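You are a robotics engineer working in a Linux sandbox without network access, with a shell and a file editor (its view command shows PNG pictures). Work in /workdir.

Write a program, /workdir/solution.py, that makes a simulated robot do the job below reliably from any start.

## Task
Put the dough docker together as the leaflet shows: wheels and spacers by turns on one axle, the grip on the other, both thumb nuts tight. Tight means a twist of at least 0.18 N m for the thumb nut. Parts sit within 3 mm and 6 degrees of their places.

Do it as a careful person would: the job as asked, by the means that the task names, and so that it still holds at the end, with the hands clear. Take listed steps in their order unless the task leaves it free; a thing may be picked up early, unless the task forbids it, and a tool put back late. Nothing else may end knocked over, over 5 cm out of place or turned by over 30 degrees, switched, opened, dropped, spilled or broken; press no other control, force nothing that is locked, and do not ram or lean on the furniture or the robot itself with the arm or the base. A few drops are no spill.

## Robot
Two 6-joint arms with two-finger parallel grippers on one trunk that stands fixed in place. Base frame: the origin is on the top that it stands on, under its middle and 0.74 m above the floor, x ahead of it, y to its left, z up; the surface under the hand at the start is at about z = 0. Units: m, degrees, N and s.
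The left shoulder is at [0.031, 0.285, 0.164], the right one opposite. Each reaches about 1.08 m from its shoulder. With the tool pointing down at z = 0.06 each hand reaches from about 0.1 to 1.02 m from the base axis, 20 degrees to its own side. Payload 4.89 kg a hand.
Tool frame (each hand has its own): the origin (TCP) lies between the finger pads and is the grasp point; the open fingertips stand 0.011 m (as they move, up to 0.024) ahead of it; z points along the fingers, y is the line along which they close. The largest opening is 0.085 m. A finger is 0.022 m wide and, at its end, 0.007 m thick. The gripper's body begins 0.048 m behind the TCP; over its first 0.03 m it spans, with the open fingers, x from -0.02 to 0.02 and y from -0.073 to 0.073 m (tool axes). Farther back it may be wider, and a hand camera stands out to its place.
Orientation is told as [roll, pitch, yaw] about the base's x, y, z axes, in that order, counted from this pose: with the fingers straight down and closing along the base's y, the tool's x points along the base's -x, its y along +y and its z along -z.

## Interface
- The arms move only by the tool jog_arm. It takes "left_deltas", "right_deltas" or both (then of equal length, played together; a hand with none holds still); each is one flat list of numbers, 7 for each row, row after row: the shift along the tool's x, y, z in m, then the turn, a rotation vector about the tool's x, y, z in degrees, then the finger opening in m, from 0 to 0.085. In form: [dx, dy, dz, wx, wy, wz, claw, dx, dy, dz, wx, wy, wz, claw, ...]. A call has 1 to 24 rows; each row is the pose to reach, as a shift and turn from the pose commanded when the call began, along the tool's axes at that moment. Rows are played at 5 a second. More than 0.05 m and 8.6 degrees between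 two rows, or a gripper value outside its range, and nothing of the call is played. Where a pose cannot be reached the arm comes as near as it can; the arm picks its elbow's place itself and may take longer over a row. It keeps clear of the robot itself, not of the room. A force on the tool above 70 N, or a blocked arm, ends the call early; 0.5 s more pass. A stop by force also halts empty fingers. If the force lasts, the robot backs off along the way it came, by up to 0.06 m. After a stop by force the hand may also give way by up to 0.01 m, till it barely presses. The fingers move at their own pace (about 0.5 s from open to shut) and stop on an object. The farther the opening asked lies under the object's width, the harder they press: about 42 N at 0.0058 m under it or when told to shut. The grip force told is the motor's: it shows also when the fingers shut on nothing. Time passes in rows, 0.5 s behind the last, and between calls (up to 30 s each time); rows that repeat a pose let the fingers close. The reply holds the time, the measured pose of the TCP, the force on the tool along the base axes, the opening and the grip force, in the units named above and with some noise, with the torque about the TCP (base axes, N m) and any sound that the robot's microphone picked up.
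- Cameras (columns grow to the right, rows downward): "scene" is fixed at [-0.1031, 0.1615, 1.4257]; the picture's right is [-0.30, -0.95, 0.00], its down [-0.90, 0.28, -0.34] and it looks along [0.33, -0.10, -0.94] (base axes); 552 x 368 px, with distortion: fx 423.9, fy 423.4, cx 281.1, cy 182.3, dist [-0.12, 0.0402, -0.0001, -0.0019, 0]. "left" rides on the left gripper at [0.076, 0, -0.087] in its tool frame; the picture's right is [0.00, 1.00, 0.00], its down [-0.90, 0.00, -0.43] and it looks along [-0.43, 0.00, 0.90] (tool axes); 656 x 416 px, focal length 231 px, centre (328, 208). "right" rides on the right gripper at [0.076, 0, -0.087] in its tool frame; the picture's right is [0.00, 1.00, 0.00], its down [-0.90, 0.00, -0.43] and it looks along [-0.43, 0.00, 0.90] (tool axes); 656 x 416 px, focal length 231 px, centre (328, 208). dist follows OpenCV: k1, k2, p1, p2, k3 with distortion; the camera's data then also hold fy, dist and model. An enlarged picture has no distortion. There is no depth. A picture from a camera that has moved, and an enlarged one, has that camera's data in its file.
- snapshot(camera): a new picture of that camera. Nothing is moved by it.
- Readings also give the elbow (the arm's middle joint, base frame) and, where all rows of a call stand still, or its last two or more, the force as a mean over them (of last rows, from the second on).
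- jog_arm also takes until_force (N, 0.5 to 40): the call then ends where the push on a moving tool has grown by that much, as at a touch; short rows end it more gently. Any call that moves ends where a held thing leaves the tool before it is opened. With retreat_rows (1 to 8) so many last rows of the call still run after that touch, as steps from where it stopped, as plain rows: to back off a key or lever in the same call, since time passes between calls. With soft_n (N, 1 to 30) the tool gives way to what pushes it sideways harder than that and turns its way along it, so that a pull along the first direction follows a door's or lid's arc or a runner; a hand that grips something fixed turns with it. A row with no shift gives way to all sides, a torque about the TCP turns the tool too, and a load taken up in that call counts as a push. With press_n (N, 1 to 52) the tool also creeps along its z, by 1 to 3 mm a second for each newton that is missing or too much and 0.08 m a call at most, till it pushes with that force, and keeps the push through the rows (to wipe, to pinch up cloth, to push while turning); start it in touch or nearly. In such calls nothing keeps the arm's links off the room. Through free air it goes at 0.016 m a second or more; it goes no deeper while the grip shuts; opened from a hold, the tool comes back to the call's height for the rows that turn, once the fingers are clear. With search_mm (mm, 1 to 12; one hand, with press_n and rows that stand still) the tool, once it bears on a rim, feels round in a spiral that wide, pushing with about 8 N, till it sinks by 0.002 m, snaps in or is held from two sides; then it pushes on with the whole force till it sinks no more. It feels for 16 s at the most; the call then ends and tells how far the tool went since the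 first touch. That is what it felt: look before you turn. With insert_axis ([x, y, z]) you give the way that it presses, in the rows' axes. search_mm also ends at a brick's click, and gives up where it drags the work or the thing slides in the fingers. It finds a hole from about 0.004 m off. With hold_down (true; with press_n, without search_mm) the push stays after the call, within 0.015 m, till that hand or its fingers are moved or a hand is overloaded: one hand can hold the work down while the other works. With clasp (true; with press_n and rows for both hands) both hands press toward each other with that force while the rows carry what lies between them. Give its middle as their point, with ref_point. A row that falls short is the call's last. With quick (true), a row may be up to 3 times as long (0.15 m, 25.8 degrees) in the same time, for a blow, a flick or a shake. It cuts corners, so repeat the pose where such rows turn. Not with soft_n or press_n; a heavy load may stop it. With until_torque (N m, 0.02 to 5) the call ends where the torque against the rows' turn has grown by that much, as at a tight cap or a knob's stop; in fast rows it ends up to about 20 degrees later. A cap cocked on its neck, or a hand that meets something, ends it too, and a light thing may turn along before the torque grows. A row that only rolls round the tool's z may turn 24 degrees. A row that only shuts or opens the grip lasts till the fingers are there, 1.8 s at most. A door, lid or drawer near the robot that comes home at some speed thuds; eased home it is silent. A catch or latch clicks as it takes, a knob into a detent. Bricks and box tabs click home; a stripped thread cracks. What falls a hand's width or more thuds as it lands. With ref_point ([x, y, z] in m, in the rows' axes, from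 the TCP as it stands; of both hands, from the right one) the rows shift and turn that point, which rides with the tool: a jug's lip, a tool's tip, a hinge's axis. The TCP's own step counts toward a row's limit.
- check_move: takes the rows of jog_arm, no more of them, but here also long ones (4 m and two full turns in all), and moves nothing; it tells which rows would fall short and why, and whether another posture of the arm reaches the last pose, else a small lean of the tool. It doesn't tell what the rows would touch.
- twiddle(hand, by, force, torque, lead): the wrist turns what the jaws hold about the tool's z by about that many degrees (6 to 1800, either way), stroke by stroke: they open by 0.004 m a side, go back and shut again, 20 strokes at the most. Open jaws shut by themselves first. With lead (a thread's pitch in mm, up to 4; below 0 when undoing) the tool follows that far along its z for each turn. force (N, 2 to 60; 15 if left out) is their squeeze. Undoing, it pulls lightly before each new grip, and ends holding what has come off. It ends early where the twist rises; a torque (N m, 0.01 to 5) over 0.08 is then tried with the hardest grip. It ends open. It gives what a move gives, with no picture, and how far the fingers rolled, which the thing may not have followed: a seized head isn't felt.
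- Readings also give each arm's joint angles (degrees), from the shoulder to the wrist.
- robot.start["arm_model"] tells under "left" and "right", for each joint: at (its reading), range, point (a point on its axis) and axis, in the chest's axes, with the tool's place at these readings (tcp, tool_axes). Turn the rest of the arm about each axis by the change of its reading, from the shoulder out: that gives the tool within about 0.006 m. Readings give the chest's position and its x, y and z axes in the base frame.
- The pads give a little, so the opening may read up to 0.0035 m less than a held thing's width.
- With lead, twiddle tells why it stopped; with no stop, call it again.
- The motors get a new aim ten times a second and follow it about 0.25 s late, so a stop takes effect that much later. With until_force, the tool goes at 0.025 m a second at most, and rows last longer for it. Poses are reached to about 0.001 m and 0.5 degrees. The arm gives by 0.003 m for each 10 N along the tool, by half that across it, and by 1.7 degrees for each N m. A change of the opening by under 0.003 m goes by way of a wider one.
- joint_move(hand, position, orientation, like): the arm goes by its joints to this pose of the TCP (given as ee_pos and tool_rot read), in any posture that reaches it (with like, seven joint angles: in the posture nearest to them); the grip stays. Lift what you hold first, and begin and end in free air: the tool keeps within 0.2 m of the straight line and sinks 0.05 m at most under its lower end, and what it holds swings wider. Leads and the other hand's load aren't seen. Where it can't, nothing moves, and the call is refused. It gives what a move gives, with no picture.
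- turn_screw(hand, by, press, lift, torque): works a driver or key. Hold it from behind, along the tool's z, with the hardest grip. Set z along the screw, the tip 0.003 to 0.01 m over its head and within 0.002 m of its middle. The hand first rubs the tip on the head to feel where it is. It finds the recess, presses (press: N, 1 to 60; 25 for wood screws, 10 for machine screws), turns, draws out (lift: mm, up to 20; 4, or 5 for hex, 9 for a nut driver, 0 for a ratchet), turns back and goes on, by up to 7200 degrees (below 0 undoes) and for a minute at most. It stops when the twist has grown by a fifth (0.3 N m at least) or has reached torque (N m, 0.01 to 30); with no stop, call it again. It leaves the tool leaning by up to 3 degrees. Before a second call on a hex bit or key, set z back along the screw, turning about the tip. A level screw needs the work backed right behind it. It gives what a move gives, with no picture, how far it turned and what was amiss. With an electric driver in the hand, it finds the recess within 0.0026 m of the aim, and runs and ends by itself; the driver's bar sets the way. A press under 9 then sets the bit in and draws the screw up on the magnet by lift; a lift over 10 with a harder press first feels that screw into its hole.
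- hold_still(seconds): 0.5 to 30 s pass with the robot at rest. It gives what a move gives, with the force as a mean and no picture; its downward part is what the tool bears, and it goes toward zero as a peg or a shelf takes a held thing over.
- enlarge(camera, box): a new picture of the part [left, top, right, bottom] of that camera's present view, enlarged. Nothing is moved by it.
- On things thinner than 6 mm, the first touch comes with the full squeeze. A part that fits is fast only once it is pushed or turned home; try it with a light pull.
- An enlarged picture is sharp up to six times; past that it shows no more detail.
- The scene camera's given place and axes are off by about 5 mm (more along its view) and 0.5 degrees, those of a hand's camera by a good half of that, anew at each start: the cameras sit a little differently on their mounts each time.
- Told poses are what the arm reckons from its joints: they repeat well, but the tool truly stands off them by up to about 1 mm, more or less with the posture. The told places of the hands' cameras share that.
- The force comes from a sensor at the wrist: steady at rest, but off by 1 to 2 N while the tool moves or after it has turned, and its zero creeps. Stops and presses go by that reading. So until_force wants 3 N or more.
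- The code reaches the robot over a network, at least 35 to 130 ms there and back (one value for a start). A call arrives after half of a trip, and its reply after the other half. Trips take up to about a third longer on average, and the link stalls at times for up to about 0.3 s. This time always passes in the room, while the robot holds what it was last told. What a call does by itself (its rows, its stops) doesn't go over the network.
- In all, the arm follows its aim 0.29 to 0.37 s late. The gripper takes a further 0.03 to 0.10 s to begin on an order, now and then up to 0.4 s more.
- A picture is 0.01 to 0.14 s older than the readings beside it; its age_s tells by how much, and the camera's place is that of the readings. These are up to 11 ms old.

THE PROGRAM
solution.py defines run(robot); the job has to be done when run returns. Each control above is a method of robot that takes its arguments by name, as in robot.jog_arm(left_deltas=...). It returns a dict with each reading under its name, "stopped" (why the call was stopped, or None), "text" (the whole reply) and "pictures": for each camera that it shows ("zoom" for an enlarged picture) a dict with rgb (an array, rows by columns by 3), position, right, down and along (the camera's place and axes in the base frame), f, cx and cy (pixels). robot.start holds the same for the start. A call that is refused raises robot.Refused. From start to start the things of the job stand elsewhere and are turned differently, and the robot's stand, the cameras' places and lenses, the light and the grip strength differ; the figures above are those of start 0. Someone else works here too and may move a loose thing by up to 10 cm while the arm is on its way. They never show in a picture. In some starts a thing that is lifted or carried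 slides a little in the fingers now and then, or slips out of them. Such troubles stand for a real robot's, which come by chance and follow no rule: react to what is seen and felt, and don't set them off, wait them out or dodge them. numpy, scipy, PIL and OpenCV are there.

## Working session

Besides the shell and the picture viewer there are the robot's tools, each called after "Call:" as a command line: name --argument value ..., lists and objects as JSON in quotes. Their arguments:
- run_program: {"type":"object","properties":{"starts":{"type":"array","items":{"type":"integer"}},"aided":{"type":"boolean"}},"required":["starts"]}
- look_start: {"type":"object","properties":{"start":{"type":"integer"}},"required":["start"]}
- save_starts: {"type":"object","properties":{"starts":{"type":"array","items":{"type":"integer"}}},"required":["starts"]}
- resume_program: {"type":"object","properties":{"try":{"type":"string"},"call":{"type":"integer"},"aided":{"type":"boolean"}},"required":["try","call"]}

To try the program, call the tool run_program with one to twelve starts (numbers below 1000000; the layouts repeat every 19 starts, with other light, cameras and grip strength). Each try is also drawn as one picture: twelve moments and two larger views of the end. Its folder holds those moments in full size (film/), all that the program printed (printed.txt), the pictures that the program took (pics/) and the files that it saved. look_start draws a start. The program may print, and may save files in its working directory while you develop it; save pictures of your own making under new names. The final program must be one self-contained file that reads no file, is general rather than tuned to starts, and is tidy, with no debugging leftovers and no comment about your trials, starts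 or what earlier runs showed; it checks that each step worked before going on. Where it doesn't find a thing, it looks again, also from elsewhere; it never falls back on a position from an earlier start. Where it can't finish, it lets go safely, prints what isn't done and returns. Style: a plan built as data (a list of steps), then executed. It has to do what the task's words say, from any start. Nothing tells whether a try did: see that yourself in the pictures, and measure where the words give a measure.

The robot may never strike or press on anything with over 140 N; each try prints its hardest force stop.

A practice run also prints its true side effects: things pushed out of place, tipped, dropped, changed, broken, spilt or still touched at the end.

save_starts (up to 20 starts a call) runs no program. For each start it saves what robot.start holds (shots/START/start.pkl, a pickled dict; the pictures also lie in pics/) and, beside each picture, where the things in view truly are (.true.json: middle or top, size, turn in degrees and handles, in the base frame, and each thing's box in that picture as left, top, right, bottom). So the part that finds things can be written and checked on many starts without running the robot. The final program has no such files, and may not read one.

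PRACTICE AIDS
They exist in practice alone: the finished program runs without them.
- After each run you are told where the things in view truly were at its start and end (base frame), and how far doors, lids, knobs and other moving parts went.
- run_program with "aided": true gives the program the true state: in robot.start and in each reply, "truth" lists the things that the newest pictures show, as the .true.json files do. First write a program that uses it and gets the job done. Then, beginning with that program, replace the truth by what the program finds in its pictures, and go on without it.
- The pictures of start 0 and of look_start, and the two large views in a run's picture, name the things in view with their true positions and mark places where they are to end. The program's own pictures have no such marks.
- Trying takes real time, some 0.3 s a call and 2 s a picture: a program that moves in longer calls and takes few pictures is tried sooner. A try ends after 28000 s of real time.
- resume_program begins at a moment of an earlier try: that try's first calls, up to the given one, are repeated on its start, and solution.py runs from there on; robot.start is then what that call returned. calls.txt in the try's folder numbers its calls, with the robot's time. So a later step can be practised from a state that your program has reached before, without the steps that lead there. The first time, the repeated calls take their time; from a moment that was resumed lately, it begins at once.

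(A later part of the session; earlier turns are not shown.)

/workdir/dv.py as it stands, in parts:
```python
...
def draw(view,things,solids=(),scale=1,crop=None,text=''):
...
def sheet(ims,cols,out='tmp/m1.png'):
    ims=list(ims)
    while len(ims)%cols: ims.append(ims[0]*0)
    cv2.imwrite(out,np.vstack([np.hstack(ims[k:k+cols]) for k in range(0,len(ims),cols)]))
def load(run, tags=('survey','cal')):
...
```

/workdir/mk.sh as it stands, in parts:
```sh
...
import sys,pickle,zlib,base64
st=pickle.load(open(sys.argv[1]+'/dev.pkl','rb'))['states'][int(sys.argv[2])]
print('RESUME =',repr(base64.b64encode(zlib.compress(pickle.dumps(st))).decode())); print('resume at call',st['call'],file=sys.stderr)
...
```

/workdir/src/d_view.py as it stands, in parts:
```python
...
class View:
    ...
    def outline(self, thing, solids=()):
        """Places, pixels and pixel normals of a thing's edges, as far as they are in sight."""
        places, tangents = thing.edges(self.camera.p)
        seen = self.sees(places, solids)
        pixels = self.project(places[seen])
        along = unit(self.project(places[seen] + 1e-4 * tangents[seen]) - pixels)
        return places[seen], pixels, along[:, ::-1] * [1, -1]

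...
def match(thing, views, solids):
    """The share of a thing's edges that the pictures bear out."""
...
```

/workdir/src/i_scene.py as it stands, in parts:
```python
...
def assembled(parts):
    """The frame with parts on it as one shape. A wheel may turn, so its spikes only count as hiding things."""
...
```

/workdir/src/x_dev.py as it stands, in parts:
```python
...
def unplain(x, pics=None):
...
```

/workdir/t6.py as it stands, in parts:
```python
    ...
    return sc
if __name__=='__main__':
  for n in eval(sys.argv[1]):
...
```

Call:
run_program --starts '[76,58,59,64,69,75]' --aided true

```text
start 76: the program ran to its end; ended at 620 s after 456 calls; force stops 0; side effects: none; picture: runs/014_start76/film.png
truly, at the start (base frame, m): docker frame middle [0.251, 0.029, 0.063], turned -100.0 degrees; spiked wheel middle [0.293, 0.357, 0.02], turned 64.0 degrees; spacer middle [0.179, -0.15, 0.007], turned -137.0 degrees; spiked wheel middle [0.211, 0.171, 0.02], turned 73.0 degrees; spacer middle [0.3, -0.148, 0.019], turned 77.0 degrees; spiked wheel middle [0.39, 0.348, 0.02], turned -158.0 degrees; spacer middle [0.146, -0.092, 0.007], turned 116.0 degrees; spiked wheel middle [0.346, 0.178, 0.02], turned 5.0 degrees; wooden grip middle [0.326, -0.348, 0.014], turned -1.0 degrees; side plate middle [0.44, -0.165, 0.027], turned -90.0 degrees; thumb nut middle [0.382, -0.098, 0.02], turned -129.0 degrees; thumb nut middle [0.389, -0.145, 0.02], turned -78.0 degrees; dough docker leaflet middle [0.605, 0.03, 0.133], turned -90.0 degrees; drying board middle [0.355, -0.18, 0.019], turned -90.0 degrees; drying board middle [0.339, 0.254, 0.006], turned -95.0 degrees; rack foot middle [0.645, 0.45, 0.013], turned -90.0 degrees
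truly, at the end (base frame, m): docker frame middle [0.249, 0.029, 0.063], turned -99.0 degrees; spiked wheel middle [0.257, 0.077, 0.042], turned 36.0 degrees; spiked wheel middle [0.257, 0.077, 0.071], turned 50.0 degrees; spiked wheel middle [0.257, 0.076, 0.1], turned -175.0 degrees; spiked wheel middle [0.257, 0.077, 0.013], turned -9.0 degrees; wooden grip middle [0.242, -0.018, 0.057], turned 50.0 degrees; side plate middle [0.401, -0.301, 0.003], turned -1.0 degrees; thumb nut middle [0.382, -0.098, 0.02], turned -129.0 degrees; thumb nut middle [0.389, -0.145, 0.02], turned -78.0 degrees; drying board middle [0.339, 0.254, 0.006], turned -95.0 degrees; rack foot middle [0.645, 0.45, 0.013], turned -90.0 degrees; drying board middle [0.355, -0.18, 0.019], turned -90.0 degrees
   [313 430s] inspect right grip [ 326.4 -348.    15. ] tilt 90 yaw -1.2 m 0.92 err [ 0.4 -0.   1. ] ttilt 90
   [321 444s] took right lean 30 from vertical 61 opening 29.6 grip 31.3
   [324 450s] docker 1 [241.5 -17.5] yaw -99.1 z -0.5 m 0.77 err [ 0.1  0.9 -1. ] ttilt 0
   [327 453s] in hand shift [-0.1  0.1  0.2] turn [ 0.3 -0.1 -0.5] m 0.90
   [328 453s] docker 2 [241.4 -18.1] yaw -99.1 z 0.0 m 0.37 err [-0.   0.3 -0.5] ttilt 0
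   [332 466s] lowered to 5.4 (lowest 5.0) off [0.7 0.1] F [-0.2 -1.5  3.2] 
   [333 466s] docker 1 [240.6 -18.3] yaw -99.8 z -0.1 m 0.50 err [-0.2 -0.  -0.6] ttilt 0
   [338 472s] docker 1 [241.3 -18.5] yaw -99.1 z -0.1 m 0.59 err [-0.1 -0.1 -0.6] ttilt 0
   [338 472s] on axle [0.4 0.5 0.9] tilt 0.1 m 0.72
done, slide on: grip, grip axle, 5 mm up
   [345 478s] inspect right side plate [ 440.  -164.4   27.2] tilt 0 yaw -90.1 m 0.86 err [0.  0.6 0.2] ttilt 0
   [353 491s] took right lean 0 from vertical 0 opening 39.9 grip 32.0
   [356 494s] docker 1 [248.7  29.9] yaw -98.8 z -0.9 m 0.71 err [-0.3  0.9 -1.4] ttilt 0
   [359 497s] in hand shift [-0.4  0.6  0.3] turn [-0.   0.1  0.3] m 0.82
slide on: side plate, axles, 109 mm up: the frame is not where it was
   [385 524s] STOP stopped in row 5 (right hand): the held thing left the tool; the commanded pose is now the measured one
slide on: side plate, axles, 109 mm up: the right hand was stopped: stopped in row 5 (right hand): the held thing left the tool; the commanded pose is now the measured one
   [425 562s] stock True do(249,29,-0) si(400,-300,4) nu(389,-144,20) nu(382,-98,20)
   [432 595s] inspect right side plate [ 400.6 -300.5    3.5] tilt 0 yaw -1.4 m 0.95 err [-0.4  0.5  0.5] ttilt 0
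slide on: side plate, axles, 109 mm up: no way to grasp the side plate
   [439 601s] inspect right side plate [ 400.8 -300.7    3.4] tilt 0 yaw -1.4 m 0.91 err [-0.2  0.3  0.4] ttilt 0
slide on: side plate, axles, 109 mm up: no way to grasp the side plate
   [446 607s] inspect right side plate [ 400.6 -300.7    2.9] tilt 0 yaw -1.3 m 0.93 err [-0.4  0.3 -0.1] ttilt 0
slide on: side plate, axles, 109 mm up: no way to grasp the side plate
   [453 614s] inspect right side plate [ 400.5 -300.6    2.8] tilt 0 yaw -1.4 m 0.95 err [-0.5  0.4 -0.2] ttilt 0
slide on: side plate, axles, 109 mm up: no way to grasp the side plate
NOT done, slide on: side plate, axles, 109 mm up
NOT done, screw on: nut, wheel axle, 114 mm up
NOT done, screw on: nut, grip axle, 114 mm up
   [456 620s] end; cpu 188 real 738

start 58: the program ran to its end; ended at 638 s after 466 calls; force stops 0; side effects: none; picture: runs/014_start58/film.png
truly, at the start (base frame, m): docker frame middle [0.215, 0.055, 0.063], turned 164.0 degrees; spiked wheel middle [0.235, 0.356, 0.016], turned 176.0 degrees; spacer middle [0.163, -0.107, 0.01], turned -64.0 degrees; spiked wheel middle [0.125, 0.208, 0.008], turned 49.0 degrees; spacer middle [0.221, -0.166, 0.019], turned -88.0 degrees; spiked wheel middle [0.352, 0.252, 0.02], turned 114.0 degrees; spacer middle [0.113, -0.171, 0.007], turned 168.0 degrees; spiked wheel middle [0.313, 0.158, 0.02], turned -123.0 degrees; wooden grip middle [0.404, -0.25, 0.064], turned 17.0 degrees; side plate middle [0.391, -0.147, 0.027], turned -88.0 degrees; thumb nut middle [0.333, -0.073, 0.02], turned 83.0 degrees; thumb nut middle [0.282, -0.173, 0.02], turned 8.0 degrees; drying board middle [0.306, -0.165, 0.019], turned -88.0 degrees; dough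 docker leaflet middle [0.554, 0.039, 0.133], turned -88.0 degrees; rack foot middle [0.595, 0.45, 0.013], turned -90.0 degrees; drying board middle [0.291, 0.237, 0.006], turned -99.0 degrees
truly, at the end (base frame, m): docker frame middle [0.218, 0.056, 0.063], turned 164.0 degrees; spiked wheel middle [0.264, 0.042, 0.1], turned 134.0 degrees; spiked wheel middle [0.265, 0.042, 0.042], turned 149.0 degrees; spiked wheel middle [0.264, 0.042, 0.071], turned 74.0 degrees; spiked wheel middle [0.264, 0.042, 0.013], turned -75.0 degrees; wooden grip middle [0.172, 0.069, 0.057], turned 24.0 degrees; side plate middle [0.218, 0.056, 0.112], turned 164.0 degrees; thumb nut middle [0.333, -0.073, 0.02], turned 83.0 degrees; thumb nut middle [0.264, 0.042, 0.128], turned -16.0 degrees; rack foot middle [0.595, 0.45, 0.013], turned -90.0 degrees; drying board middle [0.291, 0.237, 0.006], turned -99.0 degrees; drying board middle [0.306, -0.165, 0.019], turned -88.0 degrees
69.1] yaw 163.2 z 0.3 m 0.82 err [ 0.1  0.2 -0.2] ttilt 0
   [390 554s] on axle [ 0.1 -0.1  0.7] tilt 0.3 m 0.69
done, slide on: grip, grip axle, 5 mm up
   [397 561s] inspect right side plate [ 391.1 -147.4   27.1] tilt 0 yaw -88.1 m 0.96 err [ 0.1 -0.4  0.1] ttilt 0
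   [405 573s] took right lean 0 from vertical 0 opening 40.0 grip 35.0
   [408 579s] docker 1 [218.6  55.2] yaw 163.0 z -0.2 m 0.69 err [ 0.6  0.2 -0.7] ttilt 0
   [411 582s] in hand shift [ 0.2  0.  -0. ] turn [-0.1  0.1 -0.2] m 0.83
   [412 582s] docker 2 [218.5  55.2] yaw 163.2 z -0.2 m 0.63 err [ 0.5  0.2 -0.7] ttilt 0
   [415 587s] lowered to 109.7 (lowest 109.0) off [-0.5  0.7] F [ 0.5  0.1 -0.3] touch
   [416 587s] docker 1 [218.3  55.3] yaw 163.1 z 0.7 m 0.65 err [0.3 0.3 0.2] ttilt 0
   [419 590s] docker 1 [218.4  55.1] yaw 163.1 z 0.6 m 0.78 err [0.4 0.1 0.1] ttilt 0
   [419 590s] on axle [-0.3  0.5  0. ] tilt 0.2 m 0.87
done, slide on: side plate, axles, 109 mm up
   [426 597s] inspect right nut [ 283.  -173.    19.9] tilt 0 yaw 9.4 m 0.97 err [ 1.   0.  -0.1] ttilt 0
   [434 607s] took right lean 0 from vertical 0 opening 26.0 grip 34.7
   [437 610s] docker 1 [264.6  42.1] yaw 163.3 z 0.9 m 0.87 err [0.6 0.9 0.4] ttilt 0
   [440 612s] in hand shift [-0.   0.6 -0.2] turn [-0.3  0.8  0. ] m 0.97
   [441 612s] docker 2 [264.   41.6] yaw 163.3 z 0.8 m 0.77 err [0.1 0.4 0.3] ttilt 0
   [444 617s] lowered to 122.9 (lowest 114.0) off [0.1 0.4] F [ 0.3 -0.2 -0.3] touch
screw on: nut, wheel axle, 114 mm up: the nut caught at 123 mm
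   [448 620s] docker 1 [265.   42.6] yaw 163.6 z 0.6 m 0.86 err [1.  0.2 0.1] ttilt 0
   [451 623s] in hand shift [ 0.   0.1 -0. ] turn [-0.2  0.7 -0.1] m 0.97
   [452 623s] docker 2 [264.6  41.9] yaw 163.6 z 1.0 m 0.80 err [ 0.6 -0.5  0.5] ttilt 0
   [455 627s] lowered to 119.6 (lowest 114.0) off [0.3 0. ] F [-0.2 -0.9  0.7] touch
   [456 627s] docker 1 [264.5  42. ] yaw 163.7 z 1.3 m 0.88 err [ 0.4 -0.5  0.8] ttilt 0
   [459 630s] docker 1 [264.5  42.3] yaw 163.6 z 1.0 m 0.88 err [ 0.4 -0.2  0.5] ttilt 0
   [459 630s] on axle [-0.1 -0.7  4.6] tilt 1.4 m 0.95
screw on: nut, wheel axle, 114 mm up: no way to the nut
screw on: nut, wheel axle, 114 mm up: no way to the nut
screw on: nut, wheel axle, 114 mm up: no way to the nut
screw on: nut, wheel axle, 114 mm up: no way to the nut
screw on: nut, wheel axle, 114 mm up: no way to the nut
NOT done, screw on: nut, wheel axle, 114 mm up
NOT done, screw on: nut, grip axle, 114 mm up
   [466 638s] end; cpu 202 real 759

start 59: the program ran to its end; ended at 659 s after 434 calls; force stops 0; side effects: none; picture: runs/014_start59/film.png
truly, at the start (base frame, m): docker frame middle [0.095, 0.123, 0.063], turned -94.0 degrees; spiked wheel middle [0.168, 0.346, 0.015], turned 127.0 degrees; spacer middle [0.279, 0.111, 0.007], turned 73.0 degrees; spiked wheel middle [0.23, 0.242, 0.02], turned -79.0 degrees; spacer middle [0.255, -0.173, 0.019], turned -20.0 degrees; spiked wheel middle [0.348, 0.421, 0.008], turned -135.0 degrees; spacer middle [0.242, -0.239, 0.019], turned -1.0 degrees; spiked wheel middle [0.326, 0.219, 0.02], turned -9.0 degrees; wooden grip middle [0.393, -0.236, 0.064], turned 135.0 degrees; side plate middle [0.394, -0.134, 0.027], turned -91.0 degrees; thumb nut middle [0.355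, 0.005, 0.008], turned 9.0 degrees; thumb nut middle [0.304, -0.156, 0.02], turned 94.0 degrees; dough docker leaflet middle [0.557, 0.106, 0.133], turned -92.0 degrees; drying board middle [0.309, -0.147, 0.019], turned -91.0 degrees; drying board middle [0.305, 0.29, 0.006], turned -90.0 degrees; rack foot middle [0.595, 0.5, 0.013], turned -90.0 degrees
truly, at the end (base frame, m): docker frame middle [0.095, 0.122, 0.063], turned -94.0 degrees; spiked wheel middle [0.419, -0.018, 0.008], turned -106.0 degrees; spiked wheel middle [0.098, 0.17, 0.071], turned -108.0 degrees; spiked wheel middle [0.098, 0.171, 0.013], turned 131.0 degrees; spacer middle [0.098, 0.17, 0.085], turned 124.0 degrees; spiked wheel middle [0.098, 0.17, 0.042], turned -50.0 degrees; wooden grip middle [0.393, -0.236, 0.064], turned 135.0 degrees; side plate middle [0.394, -0.134, 0.027], turned -91.0 degrees; thumb nut middle [0.355, 0.005, 0.008], turned 9.0 degrees; thumb nut middle [0.304, -0.156, 0.02], turned 94.0 degrees; drying board middle [0.305, 0.29, 0.006], turned -90.0 degrees; rack foot middle [0.595, 0.5, 0.013], turned -90.0 degrees; drying board middle [0.309, -0.147, 0.019], turned -91.0 degrees
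 [ 0.7  0.9 -0.6] ttilt 0
   [209 309s] docker 1 [ 98.7 169.3] yaw -94.0 z 0.6 m 0.62 err [ 0.3 -0.6  0.1] ttilt 0
   [209 309s] on axle [-0.1  0.2  0.1] tilt 0.5 m 0.52
done, slide on: spacer, wheel axle, 79 mm up
   [218 320s] inspect left wheel [167.6 345.7  15.3] tilt 25 yaw 10.7 m 0.78 err [-0.4 -0.3  0.3] ttilt 25
   [226 331s] took left lean 60 from vertical 37 opening 58.8 grip 43.5
   [229 335s] docker 1 [ 98.6 170.3] yaw -94.0 z 0.3 m 0.79 err [ 0.3  0.5 -0.2] ttilt 0
   [232 338s] in hand shift [ 0.6 -0.2  0.4] turn [1.1 0.  0.9] m 0.81
slide on: wheel, wheel axle, 92 mm up: the frame is not where it was
   [271 376s] stock True do(95,122,-0) gr(393,-236,64) si(394,-135,28) nu(355,5,8) nu(304,-156,20)
   [276 410s] docker 1 [ 98.6 170.1] yaw -94.0 z 0.2 m 0.80 err [ 0.2  0.2 -0.3] ttilt 0
   [279 414s] in hand shift [ 0.  -0.  -0.1] turn [ 0.2 -0.1  0.2] m 0.83
slide on: wheel, wheel axle, 92 mm up: the frame is not where it was
   [318 452s] stock True do(95,122,0) gr(393,-236,64) si(394,-135,28) nu(355,5,7) nu(304,-156,19)
   [323 487s] docker 1 [ 98.4 170.2] yaw -94.0 z 0.3 m 0.80 err [ 0.1  0.3 -0.2] ttilt 0
   [326 490s] in hand shift [-0.1 -0.   0.1] turn [0.  0.1 0. ] m 0.82
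slide on: wheel, wheel axle, 92 mm up: the frame is not where it was
   [366 529s] stock True do(95,122,0) gr(393,-236,64) si(394,-135,28) nu(355,5,7) nu(304,-157,19)
   [371 565s] docker 1 [ 98.5 170.1] yaw -94.0 z 0.3 m 0.80 err [ 0.1  0.2 -0.2] ttilt 0
   [374 568s] in hand shift [-0.9 -0.   0.8] turn [ 1.2  0.  -0.7] m 0.85
slide on: wheel, wheel axle, 92 mm up: the frame is not where it was
   [414 607s] stock True do(95,122,-0) gr(393,-236,64) si(394,-135,28) nu(355,5,8) nu(304,-157,20)
   [419 640s] docker 1 [ 98.6 170.1] yaw -94.0 z 0.6 m 0.83 err [0.3 0.2 0.1] ttilt 0
   [422 644s] in hand shift [-0.1 -0.   0. ] turn [0.2 0.1 0.2] m 0.82
slide on: wheel, wheel axle, 92 mm up: the frame is not where it was
   [432 657s] STOP stopped in row 15 (left hand): the held thing left the tool; the commanded pose is now the measured one
slide on: wheel, wheel axle, 92 mm up: the left hand was stopped: stopped in row 15 (left hand): the held thing left the tool; the commanded pose is now the measured one
NOT done, slide on: wheel, wheel axle, 92 mm up
NOT done, slide on: grip, grip axle, 5 mm up
NOT done, slide on: side plate, axles, 109 mm up
NOT done, screw on: nut, wheel axle, 114 mm up
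NOT done, screw on: nut, grip axle, 114 mm up
   [434 659s] end; cpu 227 real 813

start 64: the program ran to its end; ended at 1011 s after 709 calls; force stops 0; side effects: docker plate is still touched; picture: runs/014_start64/film.png
truly, at the start (base frame, m): docker frame middle [0.198, 0.032, 0.063], turned 59.0 degrees; spiked wheel middle [0.207, 0.247, 0.02], turned -120.0 degrees; spiked wheel middle [0.158, 0.159, 0.016], turned -99.0 degrees; spiked wheel middle [0.385, 0.281, 0.02], turned -151.0 degrees; spacer middle [0.133, -0.212, 0.007], turned -128.0 degrees; spiked wheel middle [0.337, 0.162, 0.02], turned -110.0 degrees; wooden grip middle [0.334, -0.372, 0.014], turned -171.0 degrees; side plate middle [0.382, -0.179, 0.027], turned -87.0 degrees; thumb nut middle [0.261, -0.138, 0.02], turned -73.0 degrees; thumb nut middle [0.251, -0.195, 0.02], turned 41.0 degrees; dough docker leaflet middle [0.555, 0.03, 0.133], turned -90.0 degrees
truly, at the end (base frame, m): docker frame middle [0.199, 0.034, 0.063], turned 58.0 degrees; spiked wheel middle [0.173, -0.007, 0.042], turned -167.0 degrees; spiked wheel middle [0.173, -0.007, 0.1], turned -122.0 degrees; spiked wheel middle [0.173, -0.007, 0.071], turned -152.0 degrees; spiked wheel middle [0.173, -0.007, 0.013], turned -122.0 degrees; wooden grip middle [0.225, 0.075, 0.057], turned -155.0 degrees; side plate middle [0.351, -0.471, 0.262], turned 0.0 degrees; thumb nut middle [0.261, -0.138, 0.02], turned -73.0 degrees; thumb nut middle [0.251, -0.195, 0.02], turned 41.0 degrees; drying board middle [0.302, 0.243, 0.006], turned -97.0 degrees; rack foot middle [0.595, 0.45, 0.013], turned -90.0 degrees; drying board middle [0.298, -0.198, 0.019], turned -87.0 degrees
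 -0.6] ttilt 0
   [400 579s] in hand shift [ 0.1 -0.7  0.1] turn [ 0.1  0.  -0.2] m 0.69
   [401 579s] docker 2 [222.9  73.3] yaw 58.0 z -0.0 m 0.52 err [-0.5 -0.4 -0.5] ttilt 0
   [405 591s] lowered to 5.9 (lowest 5.0) off [0.9 1.1] F [ 0.4 -0.6  4.6] 
   [406 591s] docker 1 [224.   74.9] yaw 57.8 z 0.5 m 0.41 err [-0.6  0.3 -0. ] ttilt 0
   [411 597s] docker 1 [223.7  74.4] yaw 57.8 z 0.1 m 0.85 err [-0.9 -0.3 -0.4] ttilt 0
   [411 597s] on axle [0.1 0.2 0.4] tilt 0.1 m 0.69
done, slide on: grip, grip axle, 5 mm up
   [418 603s] inspect right side plate [ 381.4 -179.7   26.9] tilt 0 yaw -87.3 m 0.95 err [-0.6 -0.7 -0.1] ttilt 0
   [426 616s] took right lean 0 from vertical 0 opening 40.0 grip 32.1
   [429 620s] docker 1 [198.4  33.7] yaw 57.5 z 0.8 m 0.74 err [-0.6 -0.3  0.3] ttilt 0
   [432 623s] in hand shift [ 0.3  0.5 -0.6] turn [-0.  -0.1  0.2] m 0.90
slide on: side plate, axles, 109 mm up: the frame is not where it was
   [474 663s] stock True do(198,34,0) nu(250,-195,21) nu(260,-138,19)
   [477 687s] docker 1 [198.4  33.6] yaw 57.6 z 0.7 m 0.66 err [-0.6 -0.4  0.2] ttilt 0
   [480 691s] in hand shift [-0.   0.   0.1] turn [0.1 0.  0.1] m 0.90
slide on: side plate, axles, 109 mm up: the frame is not where it was
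   [522 731s] stock True do(198,34,0) nu(250,-195,20) nu(261,-138,19)
   [525 752s] docker 1 [198.4  33.4] yaw 57.6 z 0.2 m 0.68 err [-0.6 -0.6 -0.3] ttilt 0
   [528 756s] in hand shift [-0.1  0.   0. ] turn [0.1 0.  0. ] m 0.92
slide on: side plate, axles, 109 mm up: the frame is not where it was
   [570 796s] stock True do(198,34,0) nu(250,-195,19) nu(260,-138,19)
   [573 820s] docker 1 [198.5  33.8] yaw 57.5 z 0.8 m 0.76 err [-0.5 -0.2  0.3] ttilt 0
   [576 824s] in hand shift [-0.1 -0.  -0. ] turn [0.1 0.1 0. ] m 0.92
slide on: side plate, axles, 109 mm up: the frame is not where it was
   [618 864s] stock True do(198,34,0) nu(250,-195,20) nu(260,-138,19)
   [621 885s] docker 1 [198.6  33.9] yaw 57.5 z 0.7 m 0.73 err [-0.4 -0.1  0.2] ttilt 0
   [624 888s] in hand shift [-0.1  0.   0. ] turn [ 0.1 -0.  -0. ] m 0.92
slide on: side plate, axles, 109 mm up: the frame is not where it was
   [666 928s] stock False nu(250,-196,19) nu(260,-138,19)
   [706 982s] stock False nu(250,-196,18) nu(260,-138,19)
slide on: side plate, axles, 109 mm up: the frame was not found
NOT done, slide on: side plate, axles, 109 mm up
NOT done, screw on: nut, wheel axle, 114 mm up
NOT done, screw on: nut, grip axle, 114 mm up
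   [709 1011s] end; cpu 357 real 1200

start 69: the program ran to its end; ended at 453 s after 343 calls; force stops 0; side effects: none; picture: runs/014_start69/film.png
truly, at the start (base frame, m): docker frame middle [0.256, -0.031, 0.063], turned 93.0 degrees; spiked wheel middle [0.268, 0.284, 0.02], turned 144.0 degrees; spacer middle [0.202, -0.181, 0.007], turned -135.0 degrees; spiked wheel middle [0.254, 0.1, 0.02], turned 136.0 degrees; spacer middle [0.233, -0.235, 0.019], turned 50.0 degrees; spiked wheel middle [0.427, 0.265, 0.02], turned 45.0 degrees; spacer middle [0.168, -0.176, 0.007], turned -69.0 degrees; spiked wheel middle [0.438, 0.097, 0.02], turned -128.0 degrees; wooden grip middle [0.3, -0.292, 0.064], turned 180.0 degrees; side plate middle [0.44, -0.215, 0.027], turned -90.0 degrees; thumb nut middle [0.401, -0.109, 0.008], turned -123.0 degrees; thumb nut middle [0.317, -0.229, 0.02], turned -149.0 degrees; dough docker leaflet middle [0.605, -0.02, 0.133], turned -90.0 degrees; drying board middle [0.353, 0.193, 0.006], turned -88.0 degrees
truly, at the end (base frame, m): docker frame middle [0.256, -0.031, 0.063], turned 92.0 degrees; spiked wheel middle [0.258, -0.079, 0.071], turned 151.0 degrees; spacer middle [0.258, -0.079, 0.056], turned -143.0 degrees; spiked wheel middle [0.258, -0.079, 0.042], turned 167.0 degrees; spacer middle [0.258, -0.079, 0.027], turned 73.0 degrees; spiked wheel middle [0.258, -0.079, 0.1], turned 17.0 degrees; spiked wheel middle [0.258, -0.079, 0.013], turned -179.0 degrees; wooden grip middle [0.255, 0.017, 0.057], turned -132.0 degrees; side plate middle [0.256, -0.031, 0.112], turned 92.0 degrees; thumb nut middle [0.258, -0.079, 0.128], turned -57.0 degrees; thumb nut middle [0.317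, -0.229, 0.02], turned -149.0 degrees; drying board middle [0.355, -0.23, 0.019], turned -90.0 degrees; drying board middle [0.353, 0.193, 0.006], turned -88.0 degrees; rack foot middle [0.645, 0.4, 0.013], turned -90.0 degrees
t 0
   [268 374s] lowered to 4.7 (lowest 5.0) off [ 1.2 -0.2] F [0.9 0.2 1.8] 
   [269 374s] docker 1 [255.   17.2] yaw 92.5 z -0.2 m 0.39 err [ 0.1  0.3 -0.7] ttilt 0
   [272 378s] docker 1 [254.7  17.5] yaw 92.7 z -0.6 m 0.50 err [-0.   0.5 -1.1] ttilt 0
   [272 378s] on axle [-0.2 -0.3 -0.7] tilt 0.3 m 0.62
done, slide on: grip, grip axle, 5 mm up
   [279 384s] inspect right side plate [ 439.3 -214.6   27.4] tilt 0 yaw -90.0 m 0.74 err [-0.7  0.4  0.4] ttilt 0
   [289 396s] took right lean 0 from vertical 0 opening 40.1 grip 44.1
   [292 401s] docker 1 [257.5 -31. ] yaw 92.4 z -0.8 m 0.62 err [ 0.5  0.  -1.3] ttilt 0
   [295 404s] in hand shift [-0.1  0.2  0.1] turn [-0.1  0.  -0.3] m 0.77
   [296 404s] docker 2 [257.5 -31. ] yaw 92.4 z -1.0 m 0.42 err [ 0.5 -0.  -1.5] ttilt 0
   [299 409s] lowered to 109.6 (lowest 109.0) off [-0.2 -0.3] F [-0.3 -0.3  2.9] 
   [300 409s] docker 1 [259.1 -31. ] yaw 95.2 z 0.8 m 0.47 err [ 2.1 -0.   0.3] ttilt 0
   [303 413s] docker 1 [259.2 -30.7] yaw 95.1 z -0.0 m 0.60 err [ 2.2  0.3 -0.5] ttilt 0
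   [303 413s] on axle [-0.1 -0.1  1.5] tilt 0.8 m 0.32
   [306 416s] docker 1 [256.7 -29.9] yaw -87.9 z -1.4 m 0.37 err [-0.3  1.1 -1.9] ttilt 0
   [306 416s] on axle [ 0.4 -0.8  2.3] tilt 0.2 m 0.59
done, slide on: side plate, axles, 109 mm up
   [313 421s] inspect right nut [ 400.6 -109.2    8.4] tilt 0 yaw -2.7 m 0.92 err [-0.4 -0.2  0.4] ttilt 0
   [321 432s] took right lean 0 from vertical 0 opening 25.9 grip 44.4
   [324 435s] docker 1 [259.8 -78.9] yaw 92.7 z 1.3 m 0.83 err [0.5 0.1 0.8] ttilt 0
   [327 438s] in hand shift [-0.8 -0.5  0.9] turn [ 0.1  0.5 -0.2] m 0.84
   [328 438s] docker 2 [259.1 -79.4] yaw 92.8 z 0.4 m 0.61 err [-0.3 -0.4 -0.1] ttilt 0
   [331 442s] lowered to 118.8 (lowest 114.0) off [ 0.2 -0.2] F [-0.3  0.2  0.7] touch
   [332 442s] docker 1 [256.7 -81.4] yaw 91.4 z 3.0 m 0.52 err [-1.5 -2.4  2.5] ttilt 0
   [335 445s] docker 1 [257.2 -79.4] yaw 91.8 z 0.5 m 0.67 err [-0.3 -0.4  0. ] ttilt 0
   [335 445s] on axle [0.9 0.1 3.9] tilt 1.5 m 0.76
screw on: nut, wheel axle, 114 mm up: no way to the nut
screw on: nut, wheel axle, 114 mm up: no way to the nut
screw on: nut, wheel axle, 114 mm up: no way to the nut
screw on: nut, wheel axle, 114 mm up: no way to the nut
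screw on: nut, wheel axle, 114 mm up: no way to the nut
screw on: nut, wheel axle, 114 mm up: no way to the nut
NOT done, screw on: nut, wheel axle, 114 mm up
NOT done, screw on: nut, grip axle, 114 mm up
   [343 453s] end; cpu 115 real 551

start 75: the program ran to its end; ended at 1267 s after 808 calls; force stops 0; side effects: none; picture: runs/014_start75/film.png
truly, at the start (base frame, m): docker frame middle [0.375, 0.16, 0.063], turned -48.0 degrees; spiked wheel middle [0.225, 0.442, 0.016], turned -71.0 degrees; spacer middle [0.259, 0.004, 0.019], turned -136.0 degrees; spiked wheel middle [0.232, 0.311, 0.02], turned -164.0 degrees; spacer middle [0.258, -0.126, 0.019], turned 14.0 degrees; spiked wheel middle [0.381, 0.428, 0.02], turned -131.0 degrees; spacer middle [0.174, -0.194, 0.007], turned 143.0 degrees; spiked wheel middle [0.371, 0.3, 0.02], turned -60.0 degrees; wooden grip middle [0.394, -0.175, 0.064], turned 133.0 degrees; side plate middle [0.44, -0.065, 0.027], turned -90.0 degrees; thumb nut middle [0.288, 0.03, 0.012], turned -156.0 degrees; thumb nut middle [0.33, -0.024, 0.02], turned -62.0 degrees; drying board middle [0.354, 0.349, 0.006], turned -93.0 degrees; dough docker leaflet middle [0.607, 0.13, 0.133], turned -92.0 degrees; drying board middle [0.355, -0.08, 0.019], turned -90.0 degrees; rack foot middle [0.645, 0.55, 0.013], turned -90.0 degrees
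truly, at the end (base frame, m): docker frame middle [0.375, 0.16, 0.063], turned -47.0 degrees; spiked wheel middle [0.225, 0.441, 0.016], turned -71.0 degrees; spiked wheel middle [0.343, 0.195, 0.013], turned -153.0 degrees; spiked wheel middle [0.343, 0.196, 0.071], turned -153.0 degrees; spacer middle [0.343, 0.196, 0.085], turned 57.0 degrees; spiked wheel middle [0.343, 0.195, 0.042], turned -62.0 degrees; wooden grip middle [0.394, -0.175, 0.064], turned 133.0 degrees; side plate middle [0.44, -0.065, 0.027], turned -90.0 degrees; thumb nut middle [0.288, 0.03, 0.012], turned -156.0 degrees; thumb nut middle [0.33, -0.024, 0.02], turned -62.0 degrees; drying board middle [0.354, 0.349, 0.006], turned -93.0 degrees; rack foot middle [0.645, 0.55, 0.013], turned -90.0 degrees
d shift [0.3 0.4 0.4] turn [-0.   1.1 -0. ] m 0.77
slide on: wheel, wheel axle, 92 mm up: the frame is not where it was
   [400 577s] stock False do(375,160,-0) gr(393,-175,64) si(439,-65,27) nu(330,-24,20) nu(289,30,6)
   [440 641s] stock False do(375,160,0) gr(393,-175,64) si(439,-66,28) nu(330,-24,20) nu(290,34,3)
   [445 679s] docker 1 [342.5 195.5] yaw -47.5 z 0.5 m 0.83 err [-0.   0.1 -0. ] ttilt 0
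   [448 683s] in hand shift [-0.  0. -0.] turn [-0.  0. -0.] m 0.74
slide on: wheel, wheel axle, 92 mm up: the frame is not where it was
   [487 719s] stock False do(375,160,-0) gr(394,-175,64) si(439,-65,27) nu(330,-24,20) nu(289,30,6)
   [527 780s] stock False do(375,160,-0) gr(393,-175,64) si(439,-66,27) nu(330,-24,20) nu(290,34,3)
   [532 818s] docker 1 [342.7 195.4] yaw -47.5 z 0.4 m 0.82 err [ 0.1  0.  -0.1] ttilt 0
   [535 822s] in hand shift [-0.1 -0.   0. ] turn [0. 0. 0.] m 0.74
slide on: wheel, wheel axle, 92 mm up: the frame is not where it was
   [574 858s] stock False do(375,160,-0) gr(394,-175,64) si(439,-65,27) nu(330,-24,20) nu(288,33,11)
   [614 921s] stock False do(375,160,-0) gr(393,-175,64) si(439,-66,28) nu(330,-24,20)
   [619 959s] docker 1 [342.7 195.5] yaw -47.6 z 0.4 m 0.83 err [ 0.1  0.1 -0.1] ttilt 0
   [622 962s] in hand shift [-0.1  0.   0.1] turn [-0.   0.1 -0. ] m 0.73
slide on: wheel, wheel axle, 92 mm up: the frame is not where it was
   [661 999s] stock False do(375,160,-0) gr(393,-175,64) si(439,-65,27) nu(330,-24,20) nu(288,30,6)
   [701 1066s] stock False do(375,160,-0) gr(393,-175,64) si(439,-66,28) nu(330,-24,20)
   [706 1104s] docker 1 [342.7 195.5] yaw -47.5 z 0.6 m 0.84 err [0.1 0.1 0.1] ttilt 0
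   [709 1108s] in hand shift [-0.2 -0.   0.2] turn [0.1 0.1 0. ] m 0.70
slide on: wheel, wheel axle, 92 mm up: the frame is not where it was
   [749 1145s] stock False do(375,160,-0) gr(394,-175,64) si(439,-65,27) nu(330,-24,20)
   [789 1210s] stock False do(375,160,-0) gr(393,-175,64) si(439,-66,28) nu(330,-24,20) nu(290,34,4)
   [794 1248s] docker 1 [342.6 195.6] yaw -47.6 z 0.6 m 0.82 err [0.  0.2 0.1] ttilt 0
   [797 1252s] in hand shift [ 0.1  0.  -0.2] turn [-0.  -0.1 -0. ] m 0.75
slide on: wheel, wheel axle, 92 mm up: the frame is not where it was
NOT done, slide on: wheel, wheel axle, 92 mm up
NOT done, slide on: grip, grip axle, 5 mm up
NOT done, slide on: side plate, axles, 109 mm up
NOT done, screw on: nut, wheel axle, 114 mm up
NOT done, screw on: nut, grip axle, 114 mm up
   [808 1267s] end; cpu 532 real 1457
```

```bash
cd /workdir && cat > lg.py <<'E'
from dv import *
def picture(run):
    def get(call):
        f=[x for x in glob.glob(f'{run}/pics/{call:03d}_*.png')]
        return cv2.imread(f[0])[:,:,::-1].copy()
    return get
def entries(run): return pickle.load(open(run+'/dev.pkl','rb'))['log']
def opened(run,e):
    pics=picture(run); o={k:(unplain(v,pics) if isinstance(v,tuple) else v) for k,v in e.items()}
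    if e['kind']=='docker': o['thing'].shape=assembled(o['fitted'])
    return o
def rawview(run,call,like):
    pic=json.load(open(glob.glob(f'{run}/pics/{call:03d}_*.json')[0])); return pic
def tile(v,things,solids,text,w=490):
    im=draw(v,things,solids,scale=w/v.rgb.shape[1],text=text); return cv2.resize(im,(w,int(w*416/656)))
if __name__=='__main__':
    ims=[]
    for a in sys.argv[1:]:
        run,calls=a.split(':'); run=glob.glob('runs/'+run.replace('_','_start'))[0]; L=entries(run)
        for c in eval('['+calls+']'):
            E=[e for e in L if e['call']==c]
            if not E: im=cv2.resize(picture(run)(c)[:,:,::-1],(490,310),interpolation=cv2.INTER_AREA); cv2.putText(im,f'{run[-2:]} {c} raw',(3,14),0,.45,(0,255,255)); ims.append(im)
            for e in E:
                o=opened(run,e); v=o['views'][-1]
                ims.append(tile(v,[o['thing']],o['solids'],f"{run[-2:]} {c} {e['kind']} n{len(v.outline(o['thing'],o['solids'])[0])} m{match(o['thing'],[v],o['solids']):.2f}"))
    sheet(ims,3)
E
ls runs/014_start69/pics | sed -n '150,156p'; python3 lg.py 014_69:296,300,303,306,332 014_76:360,328 014_59:233 014_75:532,536
```

```text
263_zoom.png
264_zoom.json
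264_zoom.png
269_zoom.json
269_zoom.png
272_zoom.json
272_zoom.pngTraceback (most recent call last):
  File "/workdir/lg.py", line 24, in <module>
    o=opened(run,e); v=o['views'][-1]
  File "/workdir/lg.py", line 9, in opened
    pics=picture(run); o={k:(unplain(v,pics) if isinstance(v,tuple) else v) for k,v in e.items()}
                             ~~~~~~~^^^^^^^^
  File "/workdir/src/x_dev.py", line 40, in unplain
    if k == 'list': return [u(v) for v in x[1]]
                            ~^^^
  File "/workdir/src/x_dev.py", line 32, in <lambda>
    k = x[0]; u = lambda v: unplain(v, pics)
                            ~~~~~~~^^^^^^^^^
  File "/workdir/src/x_dev.py", line 39, in unplain
    v = View(dict(rgb=pics(x[1]), f=x[2], cx=x[3][0] + .5, cy=x[3][1] + .5), u(x[4]), u(x[5]), x[6]); v.screens = u(x[7]); v.call = x[1]; return v
                      ~~~~^^^^^^
  File "/workdir/lg.py", line 5, in get
    return cv2.imread(f[0])[:,:,::-1].copy()
                      ~^^^
IndexError: list index out of range
```

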